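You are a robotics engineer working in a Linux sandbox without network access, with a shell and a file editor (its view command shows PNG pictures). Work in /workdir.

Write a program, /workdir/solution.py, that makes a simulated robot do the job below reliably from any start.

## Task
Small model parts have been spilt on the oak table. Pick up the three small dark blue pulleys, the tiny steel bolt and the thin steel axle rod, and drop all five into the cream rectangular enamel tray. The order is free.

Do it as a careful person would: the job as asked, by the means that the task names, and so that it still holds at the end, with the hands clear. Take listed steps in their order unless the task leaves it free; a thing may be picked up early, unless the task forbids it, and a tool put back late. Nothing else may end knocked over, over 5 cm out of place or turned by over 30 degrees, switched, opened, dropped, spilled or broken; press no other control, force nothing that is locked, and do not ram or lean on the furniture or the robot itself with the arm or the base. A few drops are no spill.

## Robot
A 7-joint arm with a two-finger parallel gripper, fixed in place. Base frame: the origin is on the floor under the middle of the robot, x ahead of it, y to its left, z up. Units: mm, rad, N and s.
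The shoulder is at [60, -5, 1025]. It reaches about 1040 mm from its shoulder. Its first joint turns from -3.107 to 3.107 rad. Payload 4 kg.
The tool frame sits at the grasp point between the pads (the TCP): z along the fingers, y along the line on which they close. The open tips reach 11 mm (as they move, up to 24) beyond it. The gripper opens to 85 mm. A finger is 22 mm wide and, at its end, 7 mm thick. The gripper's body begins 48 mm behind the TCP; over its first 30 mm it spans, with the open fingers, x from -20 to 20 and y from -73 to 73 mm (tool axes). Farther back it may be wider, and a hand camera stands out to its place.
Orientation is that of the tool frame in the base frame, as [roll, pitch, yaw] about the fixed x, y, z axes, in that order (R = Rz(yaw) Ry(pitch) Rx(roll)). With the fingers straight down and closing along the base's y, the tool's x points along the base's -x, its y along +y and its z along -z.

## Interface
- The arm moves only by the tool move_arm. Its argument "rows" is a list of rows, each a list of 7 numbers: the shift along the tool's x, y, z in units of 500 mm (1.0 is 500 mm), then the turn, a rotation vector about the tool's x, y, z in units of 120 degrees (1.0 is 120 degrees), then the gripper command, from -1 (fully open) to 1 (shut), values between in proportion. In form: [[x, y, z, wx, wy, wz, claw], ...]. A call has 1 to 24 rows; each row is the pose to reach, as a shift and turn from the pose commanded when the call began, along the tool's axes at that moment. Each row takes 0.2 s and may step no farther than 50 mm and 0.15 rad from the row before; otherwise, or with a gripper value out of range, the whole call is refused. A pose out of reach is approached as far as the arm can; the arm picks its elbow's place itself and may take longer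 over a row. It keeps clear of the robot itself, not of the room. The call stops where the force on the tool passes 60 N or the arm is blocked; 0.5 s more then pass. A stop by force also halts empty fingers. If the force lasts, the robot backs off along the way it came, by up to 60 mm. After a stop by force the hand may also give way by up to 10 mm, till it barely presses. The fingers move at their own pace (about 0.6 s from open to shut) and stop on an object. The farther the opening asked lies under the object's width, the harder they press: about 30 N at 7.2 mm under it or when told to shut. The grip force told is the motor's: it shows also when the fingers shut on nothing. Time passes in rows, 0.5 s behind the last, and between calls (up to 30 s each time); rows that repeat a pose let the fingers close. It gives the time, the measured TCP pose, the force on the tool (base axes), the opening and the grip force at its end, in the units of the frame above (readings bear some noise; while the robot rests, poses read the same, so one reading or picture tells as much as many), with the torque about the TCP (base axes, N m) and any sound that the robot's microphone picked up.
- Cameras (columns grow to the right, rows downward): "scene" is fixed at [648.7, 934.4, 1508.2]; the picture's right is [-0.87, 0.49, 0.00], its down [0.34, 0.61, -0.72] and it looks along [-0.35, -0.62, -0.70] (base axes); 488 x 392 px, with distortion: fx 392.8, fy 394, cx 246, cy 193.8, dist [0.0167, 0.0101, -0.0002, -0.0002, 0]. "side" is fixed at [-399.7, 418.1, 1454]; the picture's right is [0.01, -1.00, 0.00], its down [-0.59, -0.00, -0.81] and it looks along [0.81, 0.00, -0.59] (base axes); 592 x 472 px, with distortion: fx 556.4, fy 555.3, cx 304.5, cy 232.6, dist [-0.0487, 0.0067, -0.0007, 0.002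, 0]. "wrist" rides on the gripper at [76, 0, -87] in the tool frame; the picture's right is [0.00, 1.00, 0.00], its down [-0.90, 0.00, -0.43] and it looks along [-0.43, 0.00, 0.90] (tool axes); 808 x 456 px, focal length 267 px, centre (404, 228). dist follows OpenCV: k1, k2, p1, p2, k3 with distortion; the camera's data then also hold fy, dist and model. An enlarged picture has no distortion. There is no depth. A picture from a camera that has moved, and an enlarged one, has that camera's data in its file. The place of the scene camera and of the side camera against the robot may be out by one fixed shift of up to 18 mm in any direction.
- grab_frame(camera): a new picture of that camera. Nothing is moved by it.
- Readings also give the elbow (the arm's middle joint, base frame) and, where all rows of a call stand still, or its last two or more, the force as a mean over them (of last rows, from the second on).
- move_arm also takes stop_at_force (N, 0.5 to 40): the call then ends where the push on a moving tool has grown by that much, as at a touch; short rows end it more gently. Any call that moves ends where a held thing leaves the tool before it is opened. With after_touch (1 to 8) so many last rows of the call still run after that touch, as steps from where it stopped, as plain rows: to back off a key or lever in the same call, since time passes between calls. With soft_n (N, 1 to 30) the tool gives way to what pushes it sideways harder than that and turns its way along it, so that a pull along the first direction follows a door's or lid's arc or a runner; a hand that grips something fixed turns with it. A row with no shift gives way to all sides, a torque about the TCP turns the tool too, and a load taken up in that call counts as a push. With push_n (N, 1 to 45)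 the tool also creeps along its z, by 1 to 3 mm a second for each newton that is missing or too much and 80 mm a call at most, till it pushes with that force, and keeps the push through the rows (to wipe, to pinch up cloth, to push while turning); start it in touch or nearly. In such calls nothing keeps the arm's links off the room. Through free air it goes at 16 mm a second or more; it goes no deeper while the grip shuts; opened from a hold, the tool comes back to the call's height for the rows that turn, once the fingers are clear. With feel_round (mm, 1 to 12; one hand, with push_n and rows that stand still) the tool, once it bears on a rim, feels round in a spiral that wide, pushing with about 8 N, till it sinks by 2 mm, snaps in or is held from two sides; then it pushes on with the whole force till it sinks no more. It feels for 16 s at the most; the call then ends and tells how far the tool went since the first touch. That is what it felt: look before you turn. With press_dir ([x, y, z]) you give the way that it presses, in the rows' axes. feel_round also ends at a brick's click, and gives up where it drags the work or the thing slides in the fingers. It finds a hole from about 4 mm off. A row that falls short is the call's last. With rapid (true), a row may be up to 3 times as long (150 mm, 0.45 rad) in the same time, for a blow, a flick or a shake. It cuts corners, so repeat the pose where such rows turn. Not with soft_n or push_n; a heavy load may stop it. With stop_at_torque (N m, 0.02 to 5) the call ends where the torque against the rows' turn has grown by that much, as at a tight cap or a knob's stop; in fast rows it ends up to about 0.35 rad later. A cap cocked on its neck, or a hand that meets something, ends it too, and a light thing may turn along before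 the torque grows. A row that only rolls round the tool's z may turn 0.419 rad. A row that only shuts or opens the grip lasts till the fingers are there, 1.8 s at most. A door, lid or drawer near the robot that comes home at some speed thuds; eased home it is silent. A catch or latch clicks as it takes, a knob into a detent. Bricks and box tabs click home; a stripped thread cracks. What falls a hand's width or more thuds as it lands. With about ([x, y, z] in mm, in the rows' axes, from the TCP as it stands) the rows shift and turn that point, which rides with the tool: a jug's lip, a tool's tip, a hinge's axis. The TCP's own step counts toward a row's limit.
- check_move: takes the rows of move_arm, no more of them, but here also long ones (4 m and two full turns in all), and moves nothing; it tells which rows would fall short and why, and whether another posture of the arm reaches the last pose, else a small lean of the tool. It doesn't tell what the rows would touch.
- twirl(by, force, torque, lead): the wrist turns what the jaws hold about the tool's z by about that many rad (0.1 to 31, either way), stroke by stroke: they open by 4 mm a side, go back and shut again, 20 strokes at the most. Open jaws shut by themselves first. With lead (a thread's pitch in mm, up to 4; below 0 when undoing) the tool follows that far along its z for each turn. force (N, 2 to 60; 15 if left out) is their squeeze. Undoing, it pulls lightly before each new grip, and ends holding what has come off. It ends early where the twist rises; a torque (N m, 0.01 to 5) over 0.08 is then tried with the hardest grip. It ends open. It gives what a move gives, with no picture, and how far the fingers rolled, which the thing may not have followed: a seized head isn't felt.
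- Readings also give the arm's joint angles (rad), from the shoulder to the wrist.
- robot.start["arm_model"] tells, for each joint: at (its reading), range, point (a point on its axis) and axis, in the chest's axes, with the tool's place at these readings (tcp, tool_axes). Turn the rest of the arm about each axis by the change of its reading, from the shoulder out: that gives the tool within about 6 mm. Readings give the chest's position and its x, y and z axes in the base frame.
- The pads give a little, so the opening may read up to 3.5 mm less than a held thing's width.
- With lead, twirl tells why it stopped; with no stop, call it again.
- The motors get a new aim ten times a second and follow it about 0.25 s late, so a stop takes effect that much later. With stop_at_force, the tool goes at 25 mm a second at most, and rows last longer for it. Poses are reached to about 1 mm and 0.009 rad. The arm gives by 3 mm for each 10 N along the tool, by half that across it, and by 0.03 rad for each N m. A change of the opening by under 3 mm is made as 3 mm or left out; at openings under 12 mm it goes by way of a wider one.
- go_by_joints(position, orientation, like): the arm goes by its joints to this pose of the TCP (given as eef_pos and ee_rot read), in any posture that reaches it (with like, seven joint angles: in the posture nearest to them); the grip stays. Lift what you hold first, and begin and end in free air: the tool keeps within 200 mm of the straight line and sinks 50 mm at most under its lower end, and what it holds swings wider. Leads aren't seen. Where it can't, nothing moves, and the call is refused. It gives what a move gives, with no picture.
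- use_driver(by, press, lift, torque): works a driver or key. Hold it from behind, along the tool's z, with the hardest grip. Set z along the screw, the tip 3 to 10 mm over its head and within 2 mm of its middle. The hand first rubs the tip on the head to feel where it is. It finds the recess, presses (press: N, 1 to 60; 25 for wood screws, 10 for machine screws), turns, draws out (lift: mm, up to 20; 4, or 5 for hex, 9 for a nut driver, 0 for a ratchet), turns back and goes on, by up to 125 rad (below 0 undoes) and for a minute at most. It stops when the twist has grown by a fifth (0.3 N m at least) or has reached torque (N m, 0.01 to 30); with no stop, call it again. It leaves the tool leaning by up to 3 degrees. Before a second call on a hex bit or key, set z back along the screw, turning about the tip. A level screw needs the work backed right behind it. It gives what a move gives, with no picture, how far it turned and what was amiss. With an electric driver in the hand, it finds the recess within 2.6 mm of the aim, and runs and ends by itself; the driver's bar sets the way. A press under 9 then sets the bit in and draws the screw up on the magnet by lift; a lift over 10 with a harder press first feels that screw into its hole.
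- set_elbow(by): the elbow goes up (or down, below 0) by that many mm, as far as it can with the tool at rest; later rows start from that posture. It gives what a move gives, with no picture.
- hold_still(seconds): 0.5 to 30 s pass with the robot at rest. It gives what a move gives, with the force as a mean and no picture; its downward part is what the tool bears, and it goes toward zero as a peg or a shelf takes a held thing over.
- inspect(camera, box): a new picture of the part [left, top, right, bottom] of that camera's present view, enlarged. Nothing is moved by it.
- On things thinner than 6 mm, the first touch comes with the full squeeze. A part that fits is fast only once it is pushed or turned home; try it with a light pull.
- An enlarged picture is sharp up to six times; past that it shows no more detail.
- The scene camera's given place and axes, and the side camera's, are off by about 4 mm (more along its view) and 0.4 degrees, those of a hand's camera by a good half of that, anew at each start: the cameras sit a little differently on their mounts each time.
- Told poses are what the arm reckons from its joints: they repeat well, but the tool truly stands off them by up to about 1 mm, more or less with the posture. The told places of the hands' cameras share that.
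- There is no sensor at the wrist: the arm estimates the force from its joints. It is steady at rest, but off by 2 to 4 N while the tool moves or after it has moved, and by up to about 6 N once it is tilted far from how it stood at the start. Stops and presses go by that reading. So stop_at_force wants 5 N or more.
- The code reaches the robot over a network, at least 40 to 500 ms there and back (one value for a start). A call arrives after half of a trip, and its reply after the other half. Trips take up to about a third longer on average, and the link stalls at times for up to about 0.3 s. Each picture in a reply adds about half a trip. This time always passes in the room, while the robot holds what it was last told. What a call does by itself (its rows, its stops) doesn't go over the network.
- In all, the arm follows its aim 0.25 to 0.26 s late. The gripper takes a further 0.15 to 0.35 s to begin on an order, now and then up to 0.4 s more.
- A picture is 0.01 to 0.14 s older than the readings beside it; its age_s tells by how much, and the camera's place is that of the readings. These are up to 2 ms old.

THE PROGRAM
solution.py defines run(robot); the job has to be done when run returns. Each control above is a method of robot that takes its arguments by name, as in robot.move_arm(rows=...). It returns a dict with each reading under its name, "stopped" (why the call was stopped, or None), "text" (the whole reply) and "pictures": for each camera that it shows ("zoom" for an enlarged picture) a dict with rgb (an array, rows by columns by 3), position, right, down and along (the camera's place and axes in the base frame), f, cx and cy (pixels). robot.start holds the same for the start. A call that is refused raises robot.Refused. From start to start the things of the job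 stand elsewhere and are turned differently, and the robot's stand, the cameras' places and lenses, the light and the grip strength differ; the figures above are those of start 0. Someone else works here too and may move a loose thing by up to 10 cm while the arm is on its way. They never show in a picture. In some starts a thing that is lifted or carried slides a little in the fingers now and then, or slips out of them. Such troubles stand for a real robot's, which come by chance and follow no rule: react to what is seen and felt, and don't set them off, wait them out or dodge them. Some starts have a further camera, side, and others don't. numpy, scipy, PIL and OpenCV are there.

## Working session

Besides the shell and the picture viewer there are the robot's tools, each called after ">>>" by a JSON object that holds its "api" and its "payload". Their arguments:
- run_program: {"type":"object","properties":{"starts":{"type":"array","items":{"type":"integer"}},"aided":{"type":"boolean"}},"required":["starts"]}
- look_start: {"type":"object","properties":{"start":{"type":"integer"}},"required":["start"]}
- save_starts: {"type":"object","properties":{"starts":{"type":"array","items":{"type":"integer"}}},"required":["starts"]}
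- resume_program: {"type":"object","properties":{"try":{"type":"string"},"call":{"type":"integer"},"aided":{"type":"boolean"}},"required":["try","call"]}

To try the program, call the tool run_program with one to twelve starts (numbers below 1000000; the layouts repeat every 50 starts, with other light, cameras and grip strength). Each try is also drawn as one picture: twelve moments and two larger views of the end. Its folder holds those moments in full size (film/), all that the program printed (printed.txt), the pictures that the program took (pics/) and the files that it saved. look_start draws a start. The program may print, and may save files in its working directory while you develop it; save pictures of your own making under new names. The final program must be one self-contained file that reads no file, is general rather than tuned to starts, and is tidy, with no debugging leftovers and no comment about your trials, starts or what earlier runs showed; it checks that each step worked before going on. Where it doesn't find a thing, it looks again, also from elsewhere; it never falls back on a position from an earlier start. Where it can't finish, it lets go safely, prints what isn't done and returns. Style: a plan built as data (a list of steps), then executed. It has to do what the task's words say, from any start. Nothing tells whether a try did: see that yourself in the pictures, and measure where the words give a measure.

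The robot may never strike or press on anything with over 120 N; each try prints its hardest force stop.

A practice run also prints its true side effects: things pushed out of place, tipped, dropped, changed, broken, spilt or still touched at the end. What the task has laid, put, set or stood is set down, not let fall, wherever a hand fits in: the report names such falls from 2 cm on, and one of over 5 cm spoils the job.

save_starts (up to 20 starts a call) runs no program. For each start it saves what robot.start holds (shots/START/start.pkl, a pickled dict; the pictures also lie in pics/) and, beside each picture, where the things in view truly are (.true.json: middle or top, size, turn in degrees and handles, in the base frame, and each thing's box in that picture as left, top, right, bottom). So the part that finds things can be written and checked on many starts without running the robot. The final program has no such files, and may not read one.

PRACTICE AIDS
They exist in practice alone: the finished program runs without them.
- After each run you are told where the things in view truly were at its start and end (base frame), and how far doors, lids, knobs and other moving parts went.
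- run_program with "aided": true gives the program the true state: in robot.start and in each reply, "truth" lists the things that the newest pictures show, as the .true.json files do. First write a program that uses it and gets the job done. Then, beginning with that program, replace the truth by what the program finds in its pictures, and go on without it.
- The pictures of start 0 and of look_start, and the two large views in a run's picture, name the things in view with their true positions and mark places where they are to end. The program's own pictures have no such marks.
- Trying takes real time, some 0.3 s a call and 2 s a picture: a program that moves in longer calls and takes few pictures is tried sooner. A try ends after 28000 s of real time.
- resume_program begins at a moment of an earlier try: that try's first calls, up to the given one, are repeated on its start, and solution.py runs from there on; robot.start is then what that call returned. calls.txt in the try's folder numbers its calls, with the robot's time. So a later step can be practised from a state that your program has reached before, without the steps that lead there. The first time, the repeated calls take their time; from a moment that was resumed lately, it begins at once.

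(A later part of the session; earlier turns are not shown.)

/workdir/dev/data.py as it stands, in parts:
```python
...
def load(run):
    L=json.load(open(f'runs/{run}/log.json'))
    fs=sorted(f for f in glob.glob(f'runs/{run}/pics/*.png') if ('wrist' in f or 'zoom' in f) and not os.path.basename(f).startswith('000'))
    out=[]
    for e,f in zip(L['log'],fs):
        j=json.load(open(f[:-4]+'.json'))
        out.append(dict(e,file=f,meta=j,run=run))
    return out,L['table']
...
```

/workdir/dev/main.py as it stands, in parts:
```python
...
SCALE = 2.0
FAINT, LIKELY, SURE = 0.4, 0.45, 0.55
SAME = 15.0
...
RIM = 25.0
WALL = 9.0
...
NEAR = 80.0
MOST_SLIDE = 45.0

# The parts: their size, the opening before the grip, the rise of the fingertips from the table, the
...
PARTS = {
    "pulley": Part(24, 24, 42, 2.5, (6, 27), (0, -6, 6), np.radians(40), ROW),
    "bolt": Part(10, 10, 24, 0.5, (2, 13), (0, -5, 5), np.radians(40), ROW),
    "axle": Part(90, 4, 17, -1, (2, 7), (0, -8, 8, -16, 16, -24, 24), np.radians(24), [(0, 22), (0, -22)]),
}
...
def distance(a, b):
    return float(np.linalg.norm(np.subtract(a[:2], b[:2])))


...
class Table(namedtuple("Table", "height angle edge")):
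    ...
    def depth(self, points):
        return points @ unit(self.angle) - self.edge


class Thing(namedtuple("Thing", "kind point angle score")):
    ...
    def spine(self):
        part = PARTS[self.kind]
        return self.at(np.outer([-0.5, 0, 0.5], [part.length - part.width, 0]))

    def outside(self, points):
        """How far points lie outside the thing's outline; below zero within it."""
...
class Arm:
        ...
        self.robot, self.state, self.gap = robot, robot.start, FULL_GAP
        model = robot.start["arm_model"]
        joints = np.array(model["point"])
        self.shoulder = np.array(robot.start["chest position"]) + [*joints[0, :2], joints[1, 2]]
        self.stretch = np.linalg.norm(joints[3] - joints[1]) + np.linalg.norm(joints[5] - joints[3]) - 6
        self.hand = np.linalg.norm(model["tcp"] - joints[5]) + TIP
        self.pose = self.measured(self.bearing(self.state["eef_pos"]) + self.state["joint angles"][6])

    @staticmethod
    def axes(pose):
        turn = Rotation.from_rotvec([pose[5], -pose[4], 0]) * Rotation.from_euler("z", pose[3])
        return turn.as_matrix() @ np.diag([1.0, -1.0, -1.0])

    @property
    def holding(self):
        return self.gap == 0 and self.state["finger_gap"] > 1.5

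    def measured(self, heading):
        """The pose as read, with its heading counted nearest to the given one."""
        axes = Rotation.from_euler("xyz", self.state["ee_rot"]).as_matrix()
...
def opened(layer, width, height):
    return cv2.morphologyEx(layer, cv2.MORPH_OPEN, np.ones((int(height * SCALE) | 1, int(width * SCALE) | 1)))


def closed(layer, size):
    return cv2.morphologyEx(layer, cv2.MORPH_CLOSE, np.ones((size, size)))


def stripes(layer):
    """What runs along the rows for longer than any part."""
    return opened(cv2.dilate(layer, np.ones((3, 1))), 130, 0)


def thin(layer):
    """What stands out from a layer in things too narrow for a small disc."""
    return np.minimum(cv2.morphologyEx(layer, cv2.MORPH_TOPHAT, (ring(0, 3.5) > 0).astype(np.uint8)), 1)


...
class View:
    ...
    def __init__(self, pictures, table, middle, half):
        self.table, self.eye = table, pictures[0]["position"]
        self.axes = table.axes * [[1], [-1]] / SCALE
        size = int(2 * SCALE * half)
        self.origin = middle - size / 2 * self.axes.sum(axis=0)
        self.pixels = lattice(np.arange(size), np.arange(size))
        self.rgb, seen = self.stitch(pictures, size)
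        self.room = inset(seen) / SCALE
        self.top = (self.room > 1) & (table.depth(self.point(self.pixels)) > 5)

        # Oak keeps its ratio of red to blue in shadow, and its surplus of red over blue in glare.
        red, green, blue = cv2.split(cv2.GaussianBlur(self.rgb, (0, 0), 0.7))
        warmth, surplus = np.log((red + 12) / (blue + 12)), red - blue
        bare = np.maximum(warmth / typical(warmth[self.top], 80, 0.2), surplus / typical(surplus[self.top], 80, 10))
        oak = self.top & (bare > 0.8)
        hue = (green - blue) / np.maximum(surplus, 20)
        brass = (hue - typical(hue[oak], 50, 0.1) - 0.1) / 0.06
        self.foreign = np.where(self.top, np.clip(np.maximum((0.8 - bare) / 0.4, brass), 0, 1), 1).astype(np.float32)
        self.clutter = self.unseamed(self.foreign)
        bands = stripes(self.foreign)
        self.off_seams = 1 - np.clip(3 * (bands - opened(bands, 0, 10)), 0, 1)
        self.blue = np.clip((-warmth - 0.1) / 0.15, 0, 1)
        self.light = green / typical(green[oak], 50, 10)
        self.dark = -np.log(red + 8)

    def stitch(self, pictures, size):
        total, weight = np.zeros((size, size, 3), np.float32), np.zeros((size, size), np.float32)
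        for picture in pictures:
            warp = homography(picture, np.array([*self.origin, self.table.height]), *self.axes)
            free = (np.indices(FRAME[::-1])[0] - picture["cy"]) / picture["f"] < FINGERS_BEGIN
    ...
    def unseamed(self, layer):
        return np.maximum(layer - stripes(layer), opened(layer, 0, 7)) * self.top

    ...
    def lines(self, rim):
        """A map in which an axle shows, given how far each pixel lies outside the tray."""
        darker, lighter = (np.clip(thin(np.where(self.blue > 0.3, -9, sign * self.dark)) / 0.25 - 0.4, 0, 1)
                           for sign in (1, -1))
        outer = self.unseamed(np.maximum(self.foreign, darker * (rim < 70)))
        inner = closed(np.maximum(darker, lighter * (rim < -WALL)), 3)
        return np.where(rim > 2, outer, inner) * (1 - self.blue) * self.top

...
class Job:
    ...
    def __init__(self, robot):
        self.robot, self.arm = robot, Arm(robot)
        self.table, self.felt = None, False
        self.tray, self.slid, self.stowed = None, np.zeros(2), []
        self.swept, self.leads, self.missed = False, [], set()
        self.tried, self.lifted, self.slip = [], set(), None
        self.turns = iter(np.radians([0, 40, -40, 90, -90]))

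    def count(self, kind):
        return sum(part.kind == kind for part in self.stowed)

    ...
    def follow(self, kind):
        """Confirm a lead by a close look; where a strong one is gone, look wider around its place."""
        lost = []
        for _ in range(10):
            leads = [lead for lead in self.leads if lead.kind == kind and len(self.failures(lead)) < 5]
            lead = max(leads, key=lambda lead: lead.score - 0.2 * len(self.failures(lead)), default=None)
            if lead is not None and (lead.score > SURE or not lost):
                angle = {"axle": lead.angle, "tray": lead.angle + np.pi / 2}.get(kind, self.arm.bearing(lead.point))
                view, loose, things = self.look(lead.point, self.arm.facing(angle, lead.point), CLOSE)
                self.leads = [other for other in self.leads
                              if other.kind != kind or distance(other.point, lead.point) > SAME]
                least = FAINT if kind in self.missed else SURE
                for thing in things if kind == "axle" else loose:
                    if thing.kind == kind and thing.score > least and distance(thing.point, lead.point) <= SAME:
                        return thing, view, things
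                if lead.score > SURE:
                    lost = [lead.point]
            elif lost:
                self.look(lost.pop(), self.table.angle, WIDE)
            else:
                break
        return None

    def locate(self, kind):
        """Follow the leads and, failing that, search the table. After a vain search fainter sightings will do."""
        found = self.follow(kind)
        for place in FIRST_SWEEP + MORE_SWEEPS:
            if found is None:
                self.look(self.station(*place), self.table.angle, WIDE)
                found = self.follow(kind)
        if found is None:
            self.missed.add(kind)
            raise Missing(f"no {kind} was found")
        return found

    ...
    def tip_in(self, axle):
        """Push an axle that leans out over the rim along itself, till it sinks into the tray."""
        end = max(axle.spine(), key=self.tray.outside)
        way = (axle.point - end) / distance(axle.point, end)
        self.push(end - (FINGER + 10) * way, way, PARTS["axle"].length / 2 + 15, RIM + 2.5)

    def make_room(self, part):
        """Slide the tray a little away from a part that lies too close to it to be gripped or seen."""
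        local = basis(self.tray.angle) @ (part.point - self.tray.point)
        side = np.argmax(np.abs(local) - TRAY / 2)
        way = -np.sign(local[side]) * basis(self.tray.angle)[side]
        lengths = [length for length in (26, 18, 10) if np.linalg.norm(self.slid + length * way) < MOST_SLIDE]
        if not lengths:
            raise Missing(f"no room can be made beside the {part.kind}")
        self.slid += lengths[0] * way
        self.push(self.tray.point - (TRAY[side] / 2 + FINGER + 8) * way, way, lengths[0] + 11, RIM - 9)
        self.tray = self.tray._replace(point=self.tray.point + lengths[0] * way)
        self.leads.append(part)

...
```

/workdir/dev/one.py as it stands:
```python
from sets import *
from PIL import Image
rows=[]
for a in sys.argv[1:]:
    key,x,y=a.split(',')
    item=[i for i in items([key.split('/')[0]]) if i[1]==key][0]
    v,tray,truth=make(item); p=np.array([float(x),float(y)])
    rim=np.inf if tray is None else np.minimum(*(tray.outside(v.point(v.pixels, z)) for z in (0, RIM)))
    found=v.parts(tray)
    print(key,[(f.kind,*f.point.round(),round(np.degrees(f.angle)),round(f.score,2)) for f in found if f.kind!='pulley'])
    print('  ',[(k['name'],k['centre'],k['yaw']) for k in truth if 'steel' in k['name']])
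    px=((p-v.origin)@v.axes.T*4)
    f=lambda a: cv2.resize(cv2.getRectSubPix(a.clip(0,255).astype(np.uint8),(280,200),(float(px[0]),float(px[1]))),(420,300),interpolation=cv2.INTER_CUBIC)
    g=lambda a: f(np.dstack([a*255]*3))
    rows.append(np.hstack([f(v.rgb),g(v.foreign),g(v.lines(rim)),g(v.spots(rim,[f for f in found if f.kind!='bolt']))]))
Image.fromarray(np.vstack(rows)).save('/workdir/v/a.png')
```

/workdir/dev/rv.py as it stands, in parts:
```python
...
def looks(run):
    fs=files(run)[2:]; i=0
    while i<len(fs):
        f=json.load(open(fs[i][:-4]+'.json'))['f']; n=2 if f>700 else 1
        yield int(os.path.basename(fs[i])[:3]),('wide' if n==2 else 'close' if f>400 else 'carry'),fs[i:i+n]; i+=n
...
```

View /workdir/v/a.png

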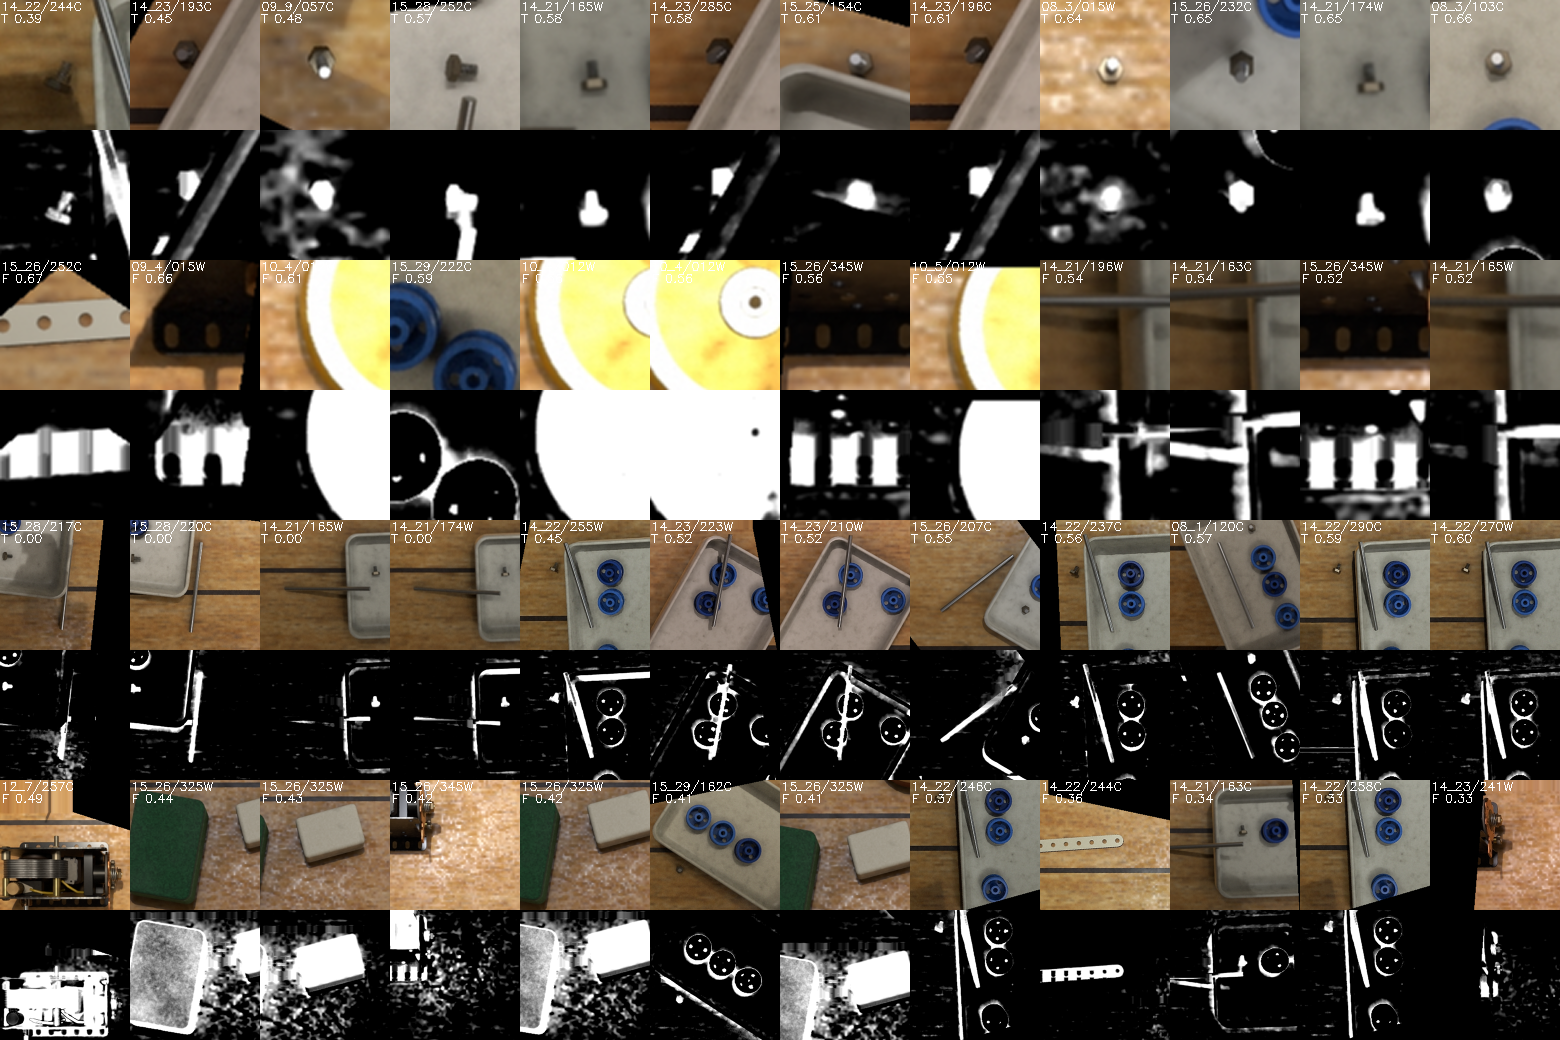

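```bash
cd /workdir && python3 - <<'E'
s=open('dev/main.py').read()
s=s.replace('''        bands = stripes(self.foreign)
        self.off_seams = 1 - np.clip(3 * (bands - opened(bands, 0, 10)), 0, 1)
''','')
s=s.replace('''        self.dark = -np.log(red + 8)
''','''        self.dark = -np.log(red + 8)
        self.darker, self.lighter = (np.clip(thin(np.where(self.blue > 0.3, -9, sign * self.dark)) / 0.25 - 0.4, 0, 1)
                                     for sign in (1, -1))
        dark_rows = cv2.dilate(opened(self.darker, 50, 0), np.ones((3, int(160 * SCALE) | 1)))
        self.off_seams = 1 - np.minimum(dark_rows, 3 * stripes(self.foreign))
''')
s=s.replace('''        darker, lighter = (np.clip(thin(np.where(self.blue > 0.3, -9, sign * self.dark)) / 0.25 - 0.4, 0, 1)
                           for sign in (1, -1))
        outer = self.unseamed(np.maximum(self.foreign, darker * (rim < 70)))
        inner = closed(np.maximum(darker, lighter * (rim < -WALL)), 3)
''','''        outer = self.unseamed(np.maximum(self.foreign, self.darker * (rim < 70)))
        inner = closed(np.maximum(self.darker, self.lighter * (rim < -WALL)), 3)
''')
open('dev/main.py','w').write(s)
E
python3 dev/one.py 16_74/204,618,440 16_74/198,618,440 16_71/234,355,541 | sed 's/np.float64//g'; time python3 dev/t7.py 08_ 09_ 10_ 12_ 14_ 15_
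```

```text
16_74/204 [('axle', (616.0), (449.0), -56, 0.71)]
   [('small steel bolt', [449.0, 414.0, 768.0], 70.0), ('medium steel axle', [618.0, 438.0, 762.0], 35.0)]
16_74/198 [('axle', (615.0), (449.0), -56, 0.67), ('bolt', (452.0), (413.0), 0, 0.95), ('bolt', (626.0), (420.0), 0, 0.41)]
   [('small steel bolt', [449.0, 414.0, 768.0], 70.0), ('medium steel axle', [618.0, 438.0, 762.0], 35.0)]
16_71/234 [('bolt', (355.0), (536.0), 0, 0.6), ('bolt', (407.0), (506.0), 0, 0.45)]
   [('small steel bolt', [355.0, 541.0, 763.0], 23.0), ('medium steel axle', [399.0, 529.0, 778.0], 48.0)]
376
bolt T 146 C38 C44 C47 C57 C57 W57 C60 C60 W63 C64 W65 C65 C67 C68 C69 C70 C70 C70 W70 C71 C71 C73 C74 C74 C74 C75 C75 C77
bolt F 31 C59 C53 W51 W51 C49 W48 W47 W46 W46 W43 W41 W41 W41 W40 C40 W39 W39 W39 W39 C39 W38 W38 W38 W38 C37 C37 W37 W37
axle T 94 C0 C0 W0 W0 W44 W51 W52 C54 C56 C56 C57 C57 C58 W59 C61 W61 C63 C63 C63 C64 C65 C67 C68 W68 C70 W72 C73 C73
axle F 14 C41 C36 C33 W33 C33 W32 C32 C31 W31 C30 W30 W30 C30 W30
real	4m53.981s
user	9m7.623s
sys	0m16.214s
```

View /workdir/v/a.png

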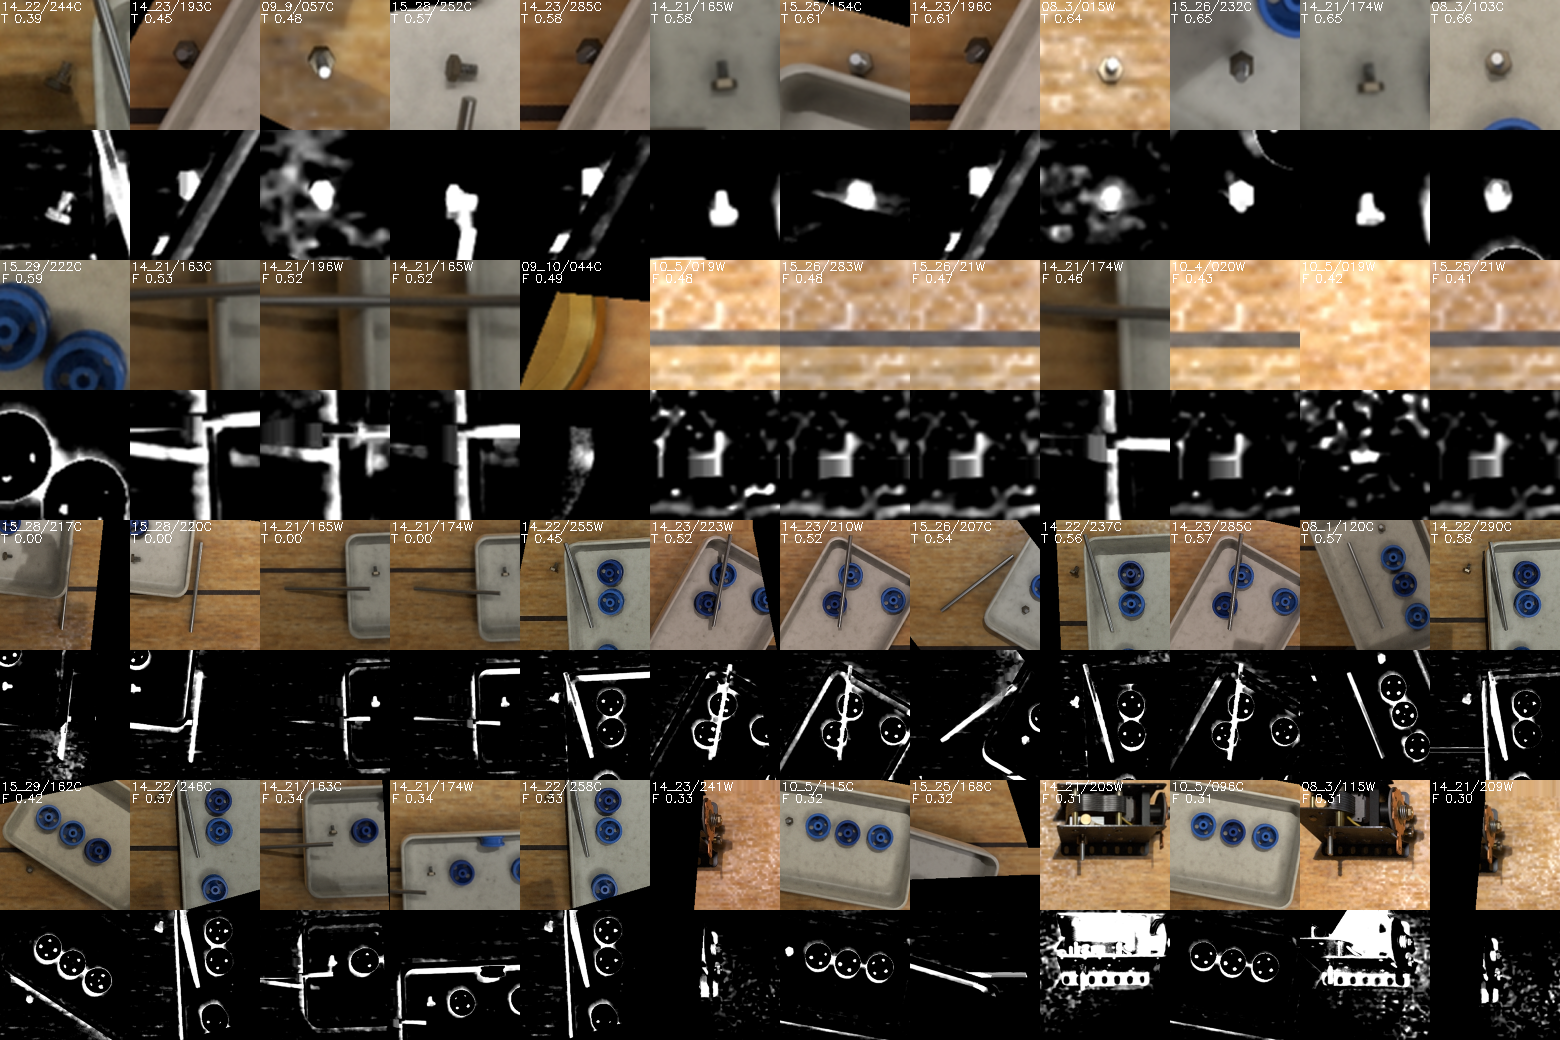

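```bash
cd /workdir && grep "^#" runs/016_start69/log.txt | sed -e "s/('pulley[^)]*),* *//g" | cut -c1-170 | grep -n -A7 "make_room" | tail -24; echo; grep "^#" runs/016_start73/log.txt | sed -e "s/('pulley[^)]*),* *//g" | cut -c1-170 | tail -8; python3 - <<'E'
import json,glob,numpy as np
D=[]
for f in sorted(glob.glob('/workdir/shots/*/pics/*.true.json')):
    j=json.load(open(f)); L=j if isinstance(j,list) else j.get('things',j)
    for t in L:
        if 'tray' in t['name']: D.append((f.split('/')[3],t['centre'],t['yaw']))
print(len({d[0] for d in D}),D[:3])
E
cat runs/016_start69/table.json runs/016_start73/table.json
```

```text
42-# look 114 [489. 258.] 235 [('tray', 484.0, 259.0, 0.68), ]
43-# look 116 [597. 232.] 235 [('tray', 488.0, 259.0, 0.42), ]
44-# look 119 [597. 232.] 450 [('tray', 486.0, 260.0, 0.78), ('axle', 499.0, 254.0, 0.31)]
45-# look 122 [148. 765.] 450 []
46-# look 125 [374. 539.] 450 []
47-# look 128 [600. 312.] 450 [('tray', 487.0, 263.0, 0.74), ]
--
68:# make_room ['axle', [475.71, 318.26], -0.54, 1.0]
69-# check_tray
70-# look 187 [477. 234.] 235 [('tray', 474.0, 233.0, 0.52), ]
71-# look 190 [477. 234.] 450 [('tray', 478.0, 238.0, 0.63), ('axle', 483.0, 326.0, 0.58), ('axle', 501.0, 255.0, 0.34)]
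72-# look 192 [478. 238.] 235 [('tray', 477.0, 234.0, 0.57), ]
73-# look 194 [476. 318.] 235 [('tray', 450.0, 225.0, 0.34), ('axle', 487.0, 328.0, 0.59)]
74-# look 196 [487. 328.] 235 [('tray', 483.0, 241.0, 0.32), ('axle', 487.0, 328.0, 0.59)]
75-# pick ['axle', [487.01, 328.03], 2.72, 0.59] [[472.41, 334.59], -0.42, 0.0, -16]
--
85:# make_room ['axle', [537.67, 260.52], -0.53, 1.0]
86-# check_tray
87-# look 227 [474. 225.] 235 [('tray', 474.0, 225.0, 0.51), ('bolt', 579.0, 230.0, 0.68)]
88-# look 230 [474. 225.] 450 [('tray', 475.0, 227.0, 0.58), ('axle', 497.0, 246.0, 0.3)]
89-# look 232 [475. 227.] 235 [('tray', 474.0, 225.0, 0.52), ('bolt', 579.0, 230.0, 0.62)]
90-# look 235 [475. 227.] 450 [('tray', 475.0, 227.0, 0.58), ('axle', 499.0, 246.0, 0.32)]
91-# look 237 [475. 227.] 235 [('tray', 472.0, 224.0, 0.49), ('bolt', 579.0, 229.0, 0.61)]
92-# look 240 [475. 227.] 450 [('tray', 476.0, 227.0, 0.57), ]

# tip_in ['axle', [626.46, 346.42], -2.04, 0.66]
# check_tray
# look 257 [587. 338.] 235 [('tray', 587.0, 338.0, 1.09), ('axle', 628.0, 347.0, 0.53), ('bolt', 539.0, 340.0, 0.93)]
# look 259 [628. 347.] 235 [('tray', 590.0, 338.0, 0.73), ('axle', 626.0, 346.0, 0.64), ('bolt', 539.0, 338.0, 0.97)]
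# tip_in ['axle', [626.37, 346.23], -2.04, 0.64]
# check_tray
# look 266 [587. 338.] 235 [('tray', 587.0, 338.0, 0.95), ('axle', 628.0, 347.0, 0.53), ('bolt', 539.0, 340.0, 0.93)]
# let_go 1
30 [('0', [350.0, 452.0, 772.0], 29.0), ('0', [350.0, 452.0, 772.0], 29.0), ('0', [350.0, 452.0, 772.0], 29.0)]cat: runs/016_start69/table.json: No such file or directory
cat: runs/016_start73/table.json: No such file or directory
```

```bash
cd /workdir && python3 - <<'E'
import json,glob,numpy as np
D={}
for f in sorted(glob.glob('/workdir/shots/*/pics/*.true.json')):
    j=json.load(open(f)); L=j if isinstance(j,list) else j.get('things',j)
    for t in L:
        if 'tray' in t['name']: D[int(f.split('/')[3])]=(t['centre'],t['yaw'])
E={}
for f in glob.glob('/workdir/runs/*/table.json'):
    E[int(f.split('/')[-2].split('start')[1])%50]=json.load(open(f))
for f in glob.glob('/workdir/runs/*/looks.json'):
    E[int(f.split('/')[-2].split('start')[1])%50]=json.load(open(f))[0]['table']
for k in sorted(D):
    if k in E:
        h,a,e=E[k]; c,y=D[k]; n=np.array([np.cos(a),np.sin(a)]); d=np.array(c[:2])@n-e; r=np.radians(y)-a
        print(k,round(d),round(d-75*abs(np.cos(r))-50*abs(np.sin(r))),end=' | ')
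E
python3 dev/rv.py 016_start69:227 016_start73:257 2>&1 | tail -12
```

```text
0 87 1 | 1 69 -19 | 2 90 30 | 3 106 23 | 4 72 2 | 5 98 35 | 6 149 72 | 7 139 52 | 8 78 -12 | 9 135 49 | 10 74 -3 | 11 124 70 | 12 71 21 | 13 61 -19 | 14 90 33 | 15 123 45 | 16 63 -21 | 17 95 5 | 18 89 23 | 19 62 -15 | 21 90 38 | 22 103 25 | 23 125 35 | 24 147 59 | 25 73 4 | 26 162 72 | 28 180 100 | 29 114 31 | Traceback (most recent call last):
  File "/workdir/dev/rv.py", line 29, in <module>
    run,n=a.split(':'); v=rview(run,int(n)); tr=v.trays(); vs.append(v)
                          ~~~~~^^^^^^^^^^^^
  File "/workdir/dev/rv.py", line 19, in rview
    _,tag,fs=[l for l in looks(run) if l[0]==n][0]; ps=list(map(rpic,fs)); p=ps[0]; t=rtable(run)
             ~~~~~~~~~~~~~~~~~~~~~~~~~~~~~~~~~~^^^
IndexError: list index out of range
```

```bash
cd /workdir && python3 - <<'E'
s=open('dev/main.py').read()
def rep(a,b):
    global s
    assert s.count(a)==1,(a,s.count(a)); s=s.replace(a,b)
rep('''MOST_SLIDE = 45.0
''','''MOST_SLIDE = 42.0
LEAST_DEPTH = 40.0
''')
rep('''        self.swept, self.leads, self.missed = False, [], set()
        self.tried, self.lifted, self.slip = [], set(), None
''','''        self.swept, self.leads = False, []
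        self.needed = {"tray": LIKELY, **dict.fromkeys(PARTS, SURE)}
        self.tried, self.lifted, self.slip, self.tipped = [], set(), None, False
''')
rep('''    @staticmethod
    def lies_in(tray, part):
        return tray is not None and tray.outside(part.spine()).max() < -3
''','''    def lies_in(self, tray, part):
        """An axle that reaches the rim counts only once the fingers have swept over that end."""
        margin = 2 if part.kind == "axle" and self.tipped else -3
        return tray is not None and tray.outside(part.spine()).max() < margin
''')
rep('''                least = FAINT if kind in self.missed else SURE
                for thing in things if kind == "axle" else loose:
                    if thing.kind == kind and thing.score > least and distance(thing.point, lead.point) <= SAME:
''','''                for thing in things if kind == "axle" else loose:
                    if thing.kind == kind and thing.score > self.needed[kind] and distance(thing.point, lead.point) <= SAME:
''')
rep('''            self.missed.add(kind)
''','''            self.needed[kind] = FAINT
''')
rep('''RIM + 2.5)
''','''RIM + 2.5)
        self.tipped = True
''')
rep('''        lengths = [length for length in (26, 18, 10) if np.linalg.norm(self.slid + length * way) < MOST_SLIDE]
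''','''        lengths = [length for length in (28, 20, 12) if np.linalg.norm(self.slid + length * way) < MOST_SLIDE
                   and self.table.depth(self.tray.point + length * way) > LEAST_DEPTH]
''')
rep("lengths[0] + 11, RIM - 9","lengths[0] + 8, RIM - 9")
open('dev/main.py','w').write(s)
E
cat dev/main.py dev/log.py > solution.py; python3 -m py_compile solution.py && echo ok
```

```text
ok
```

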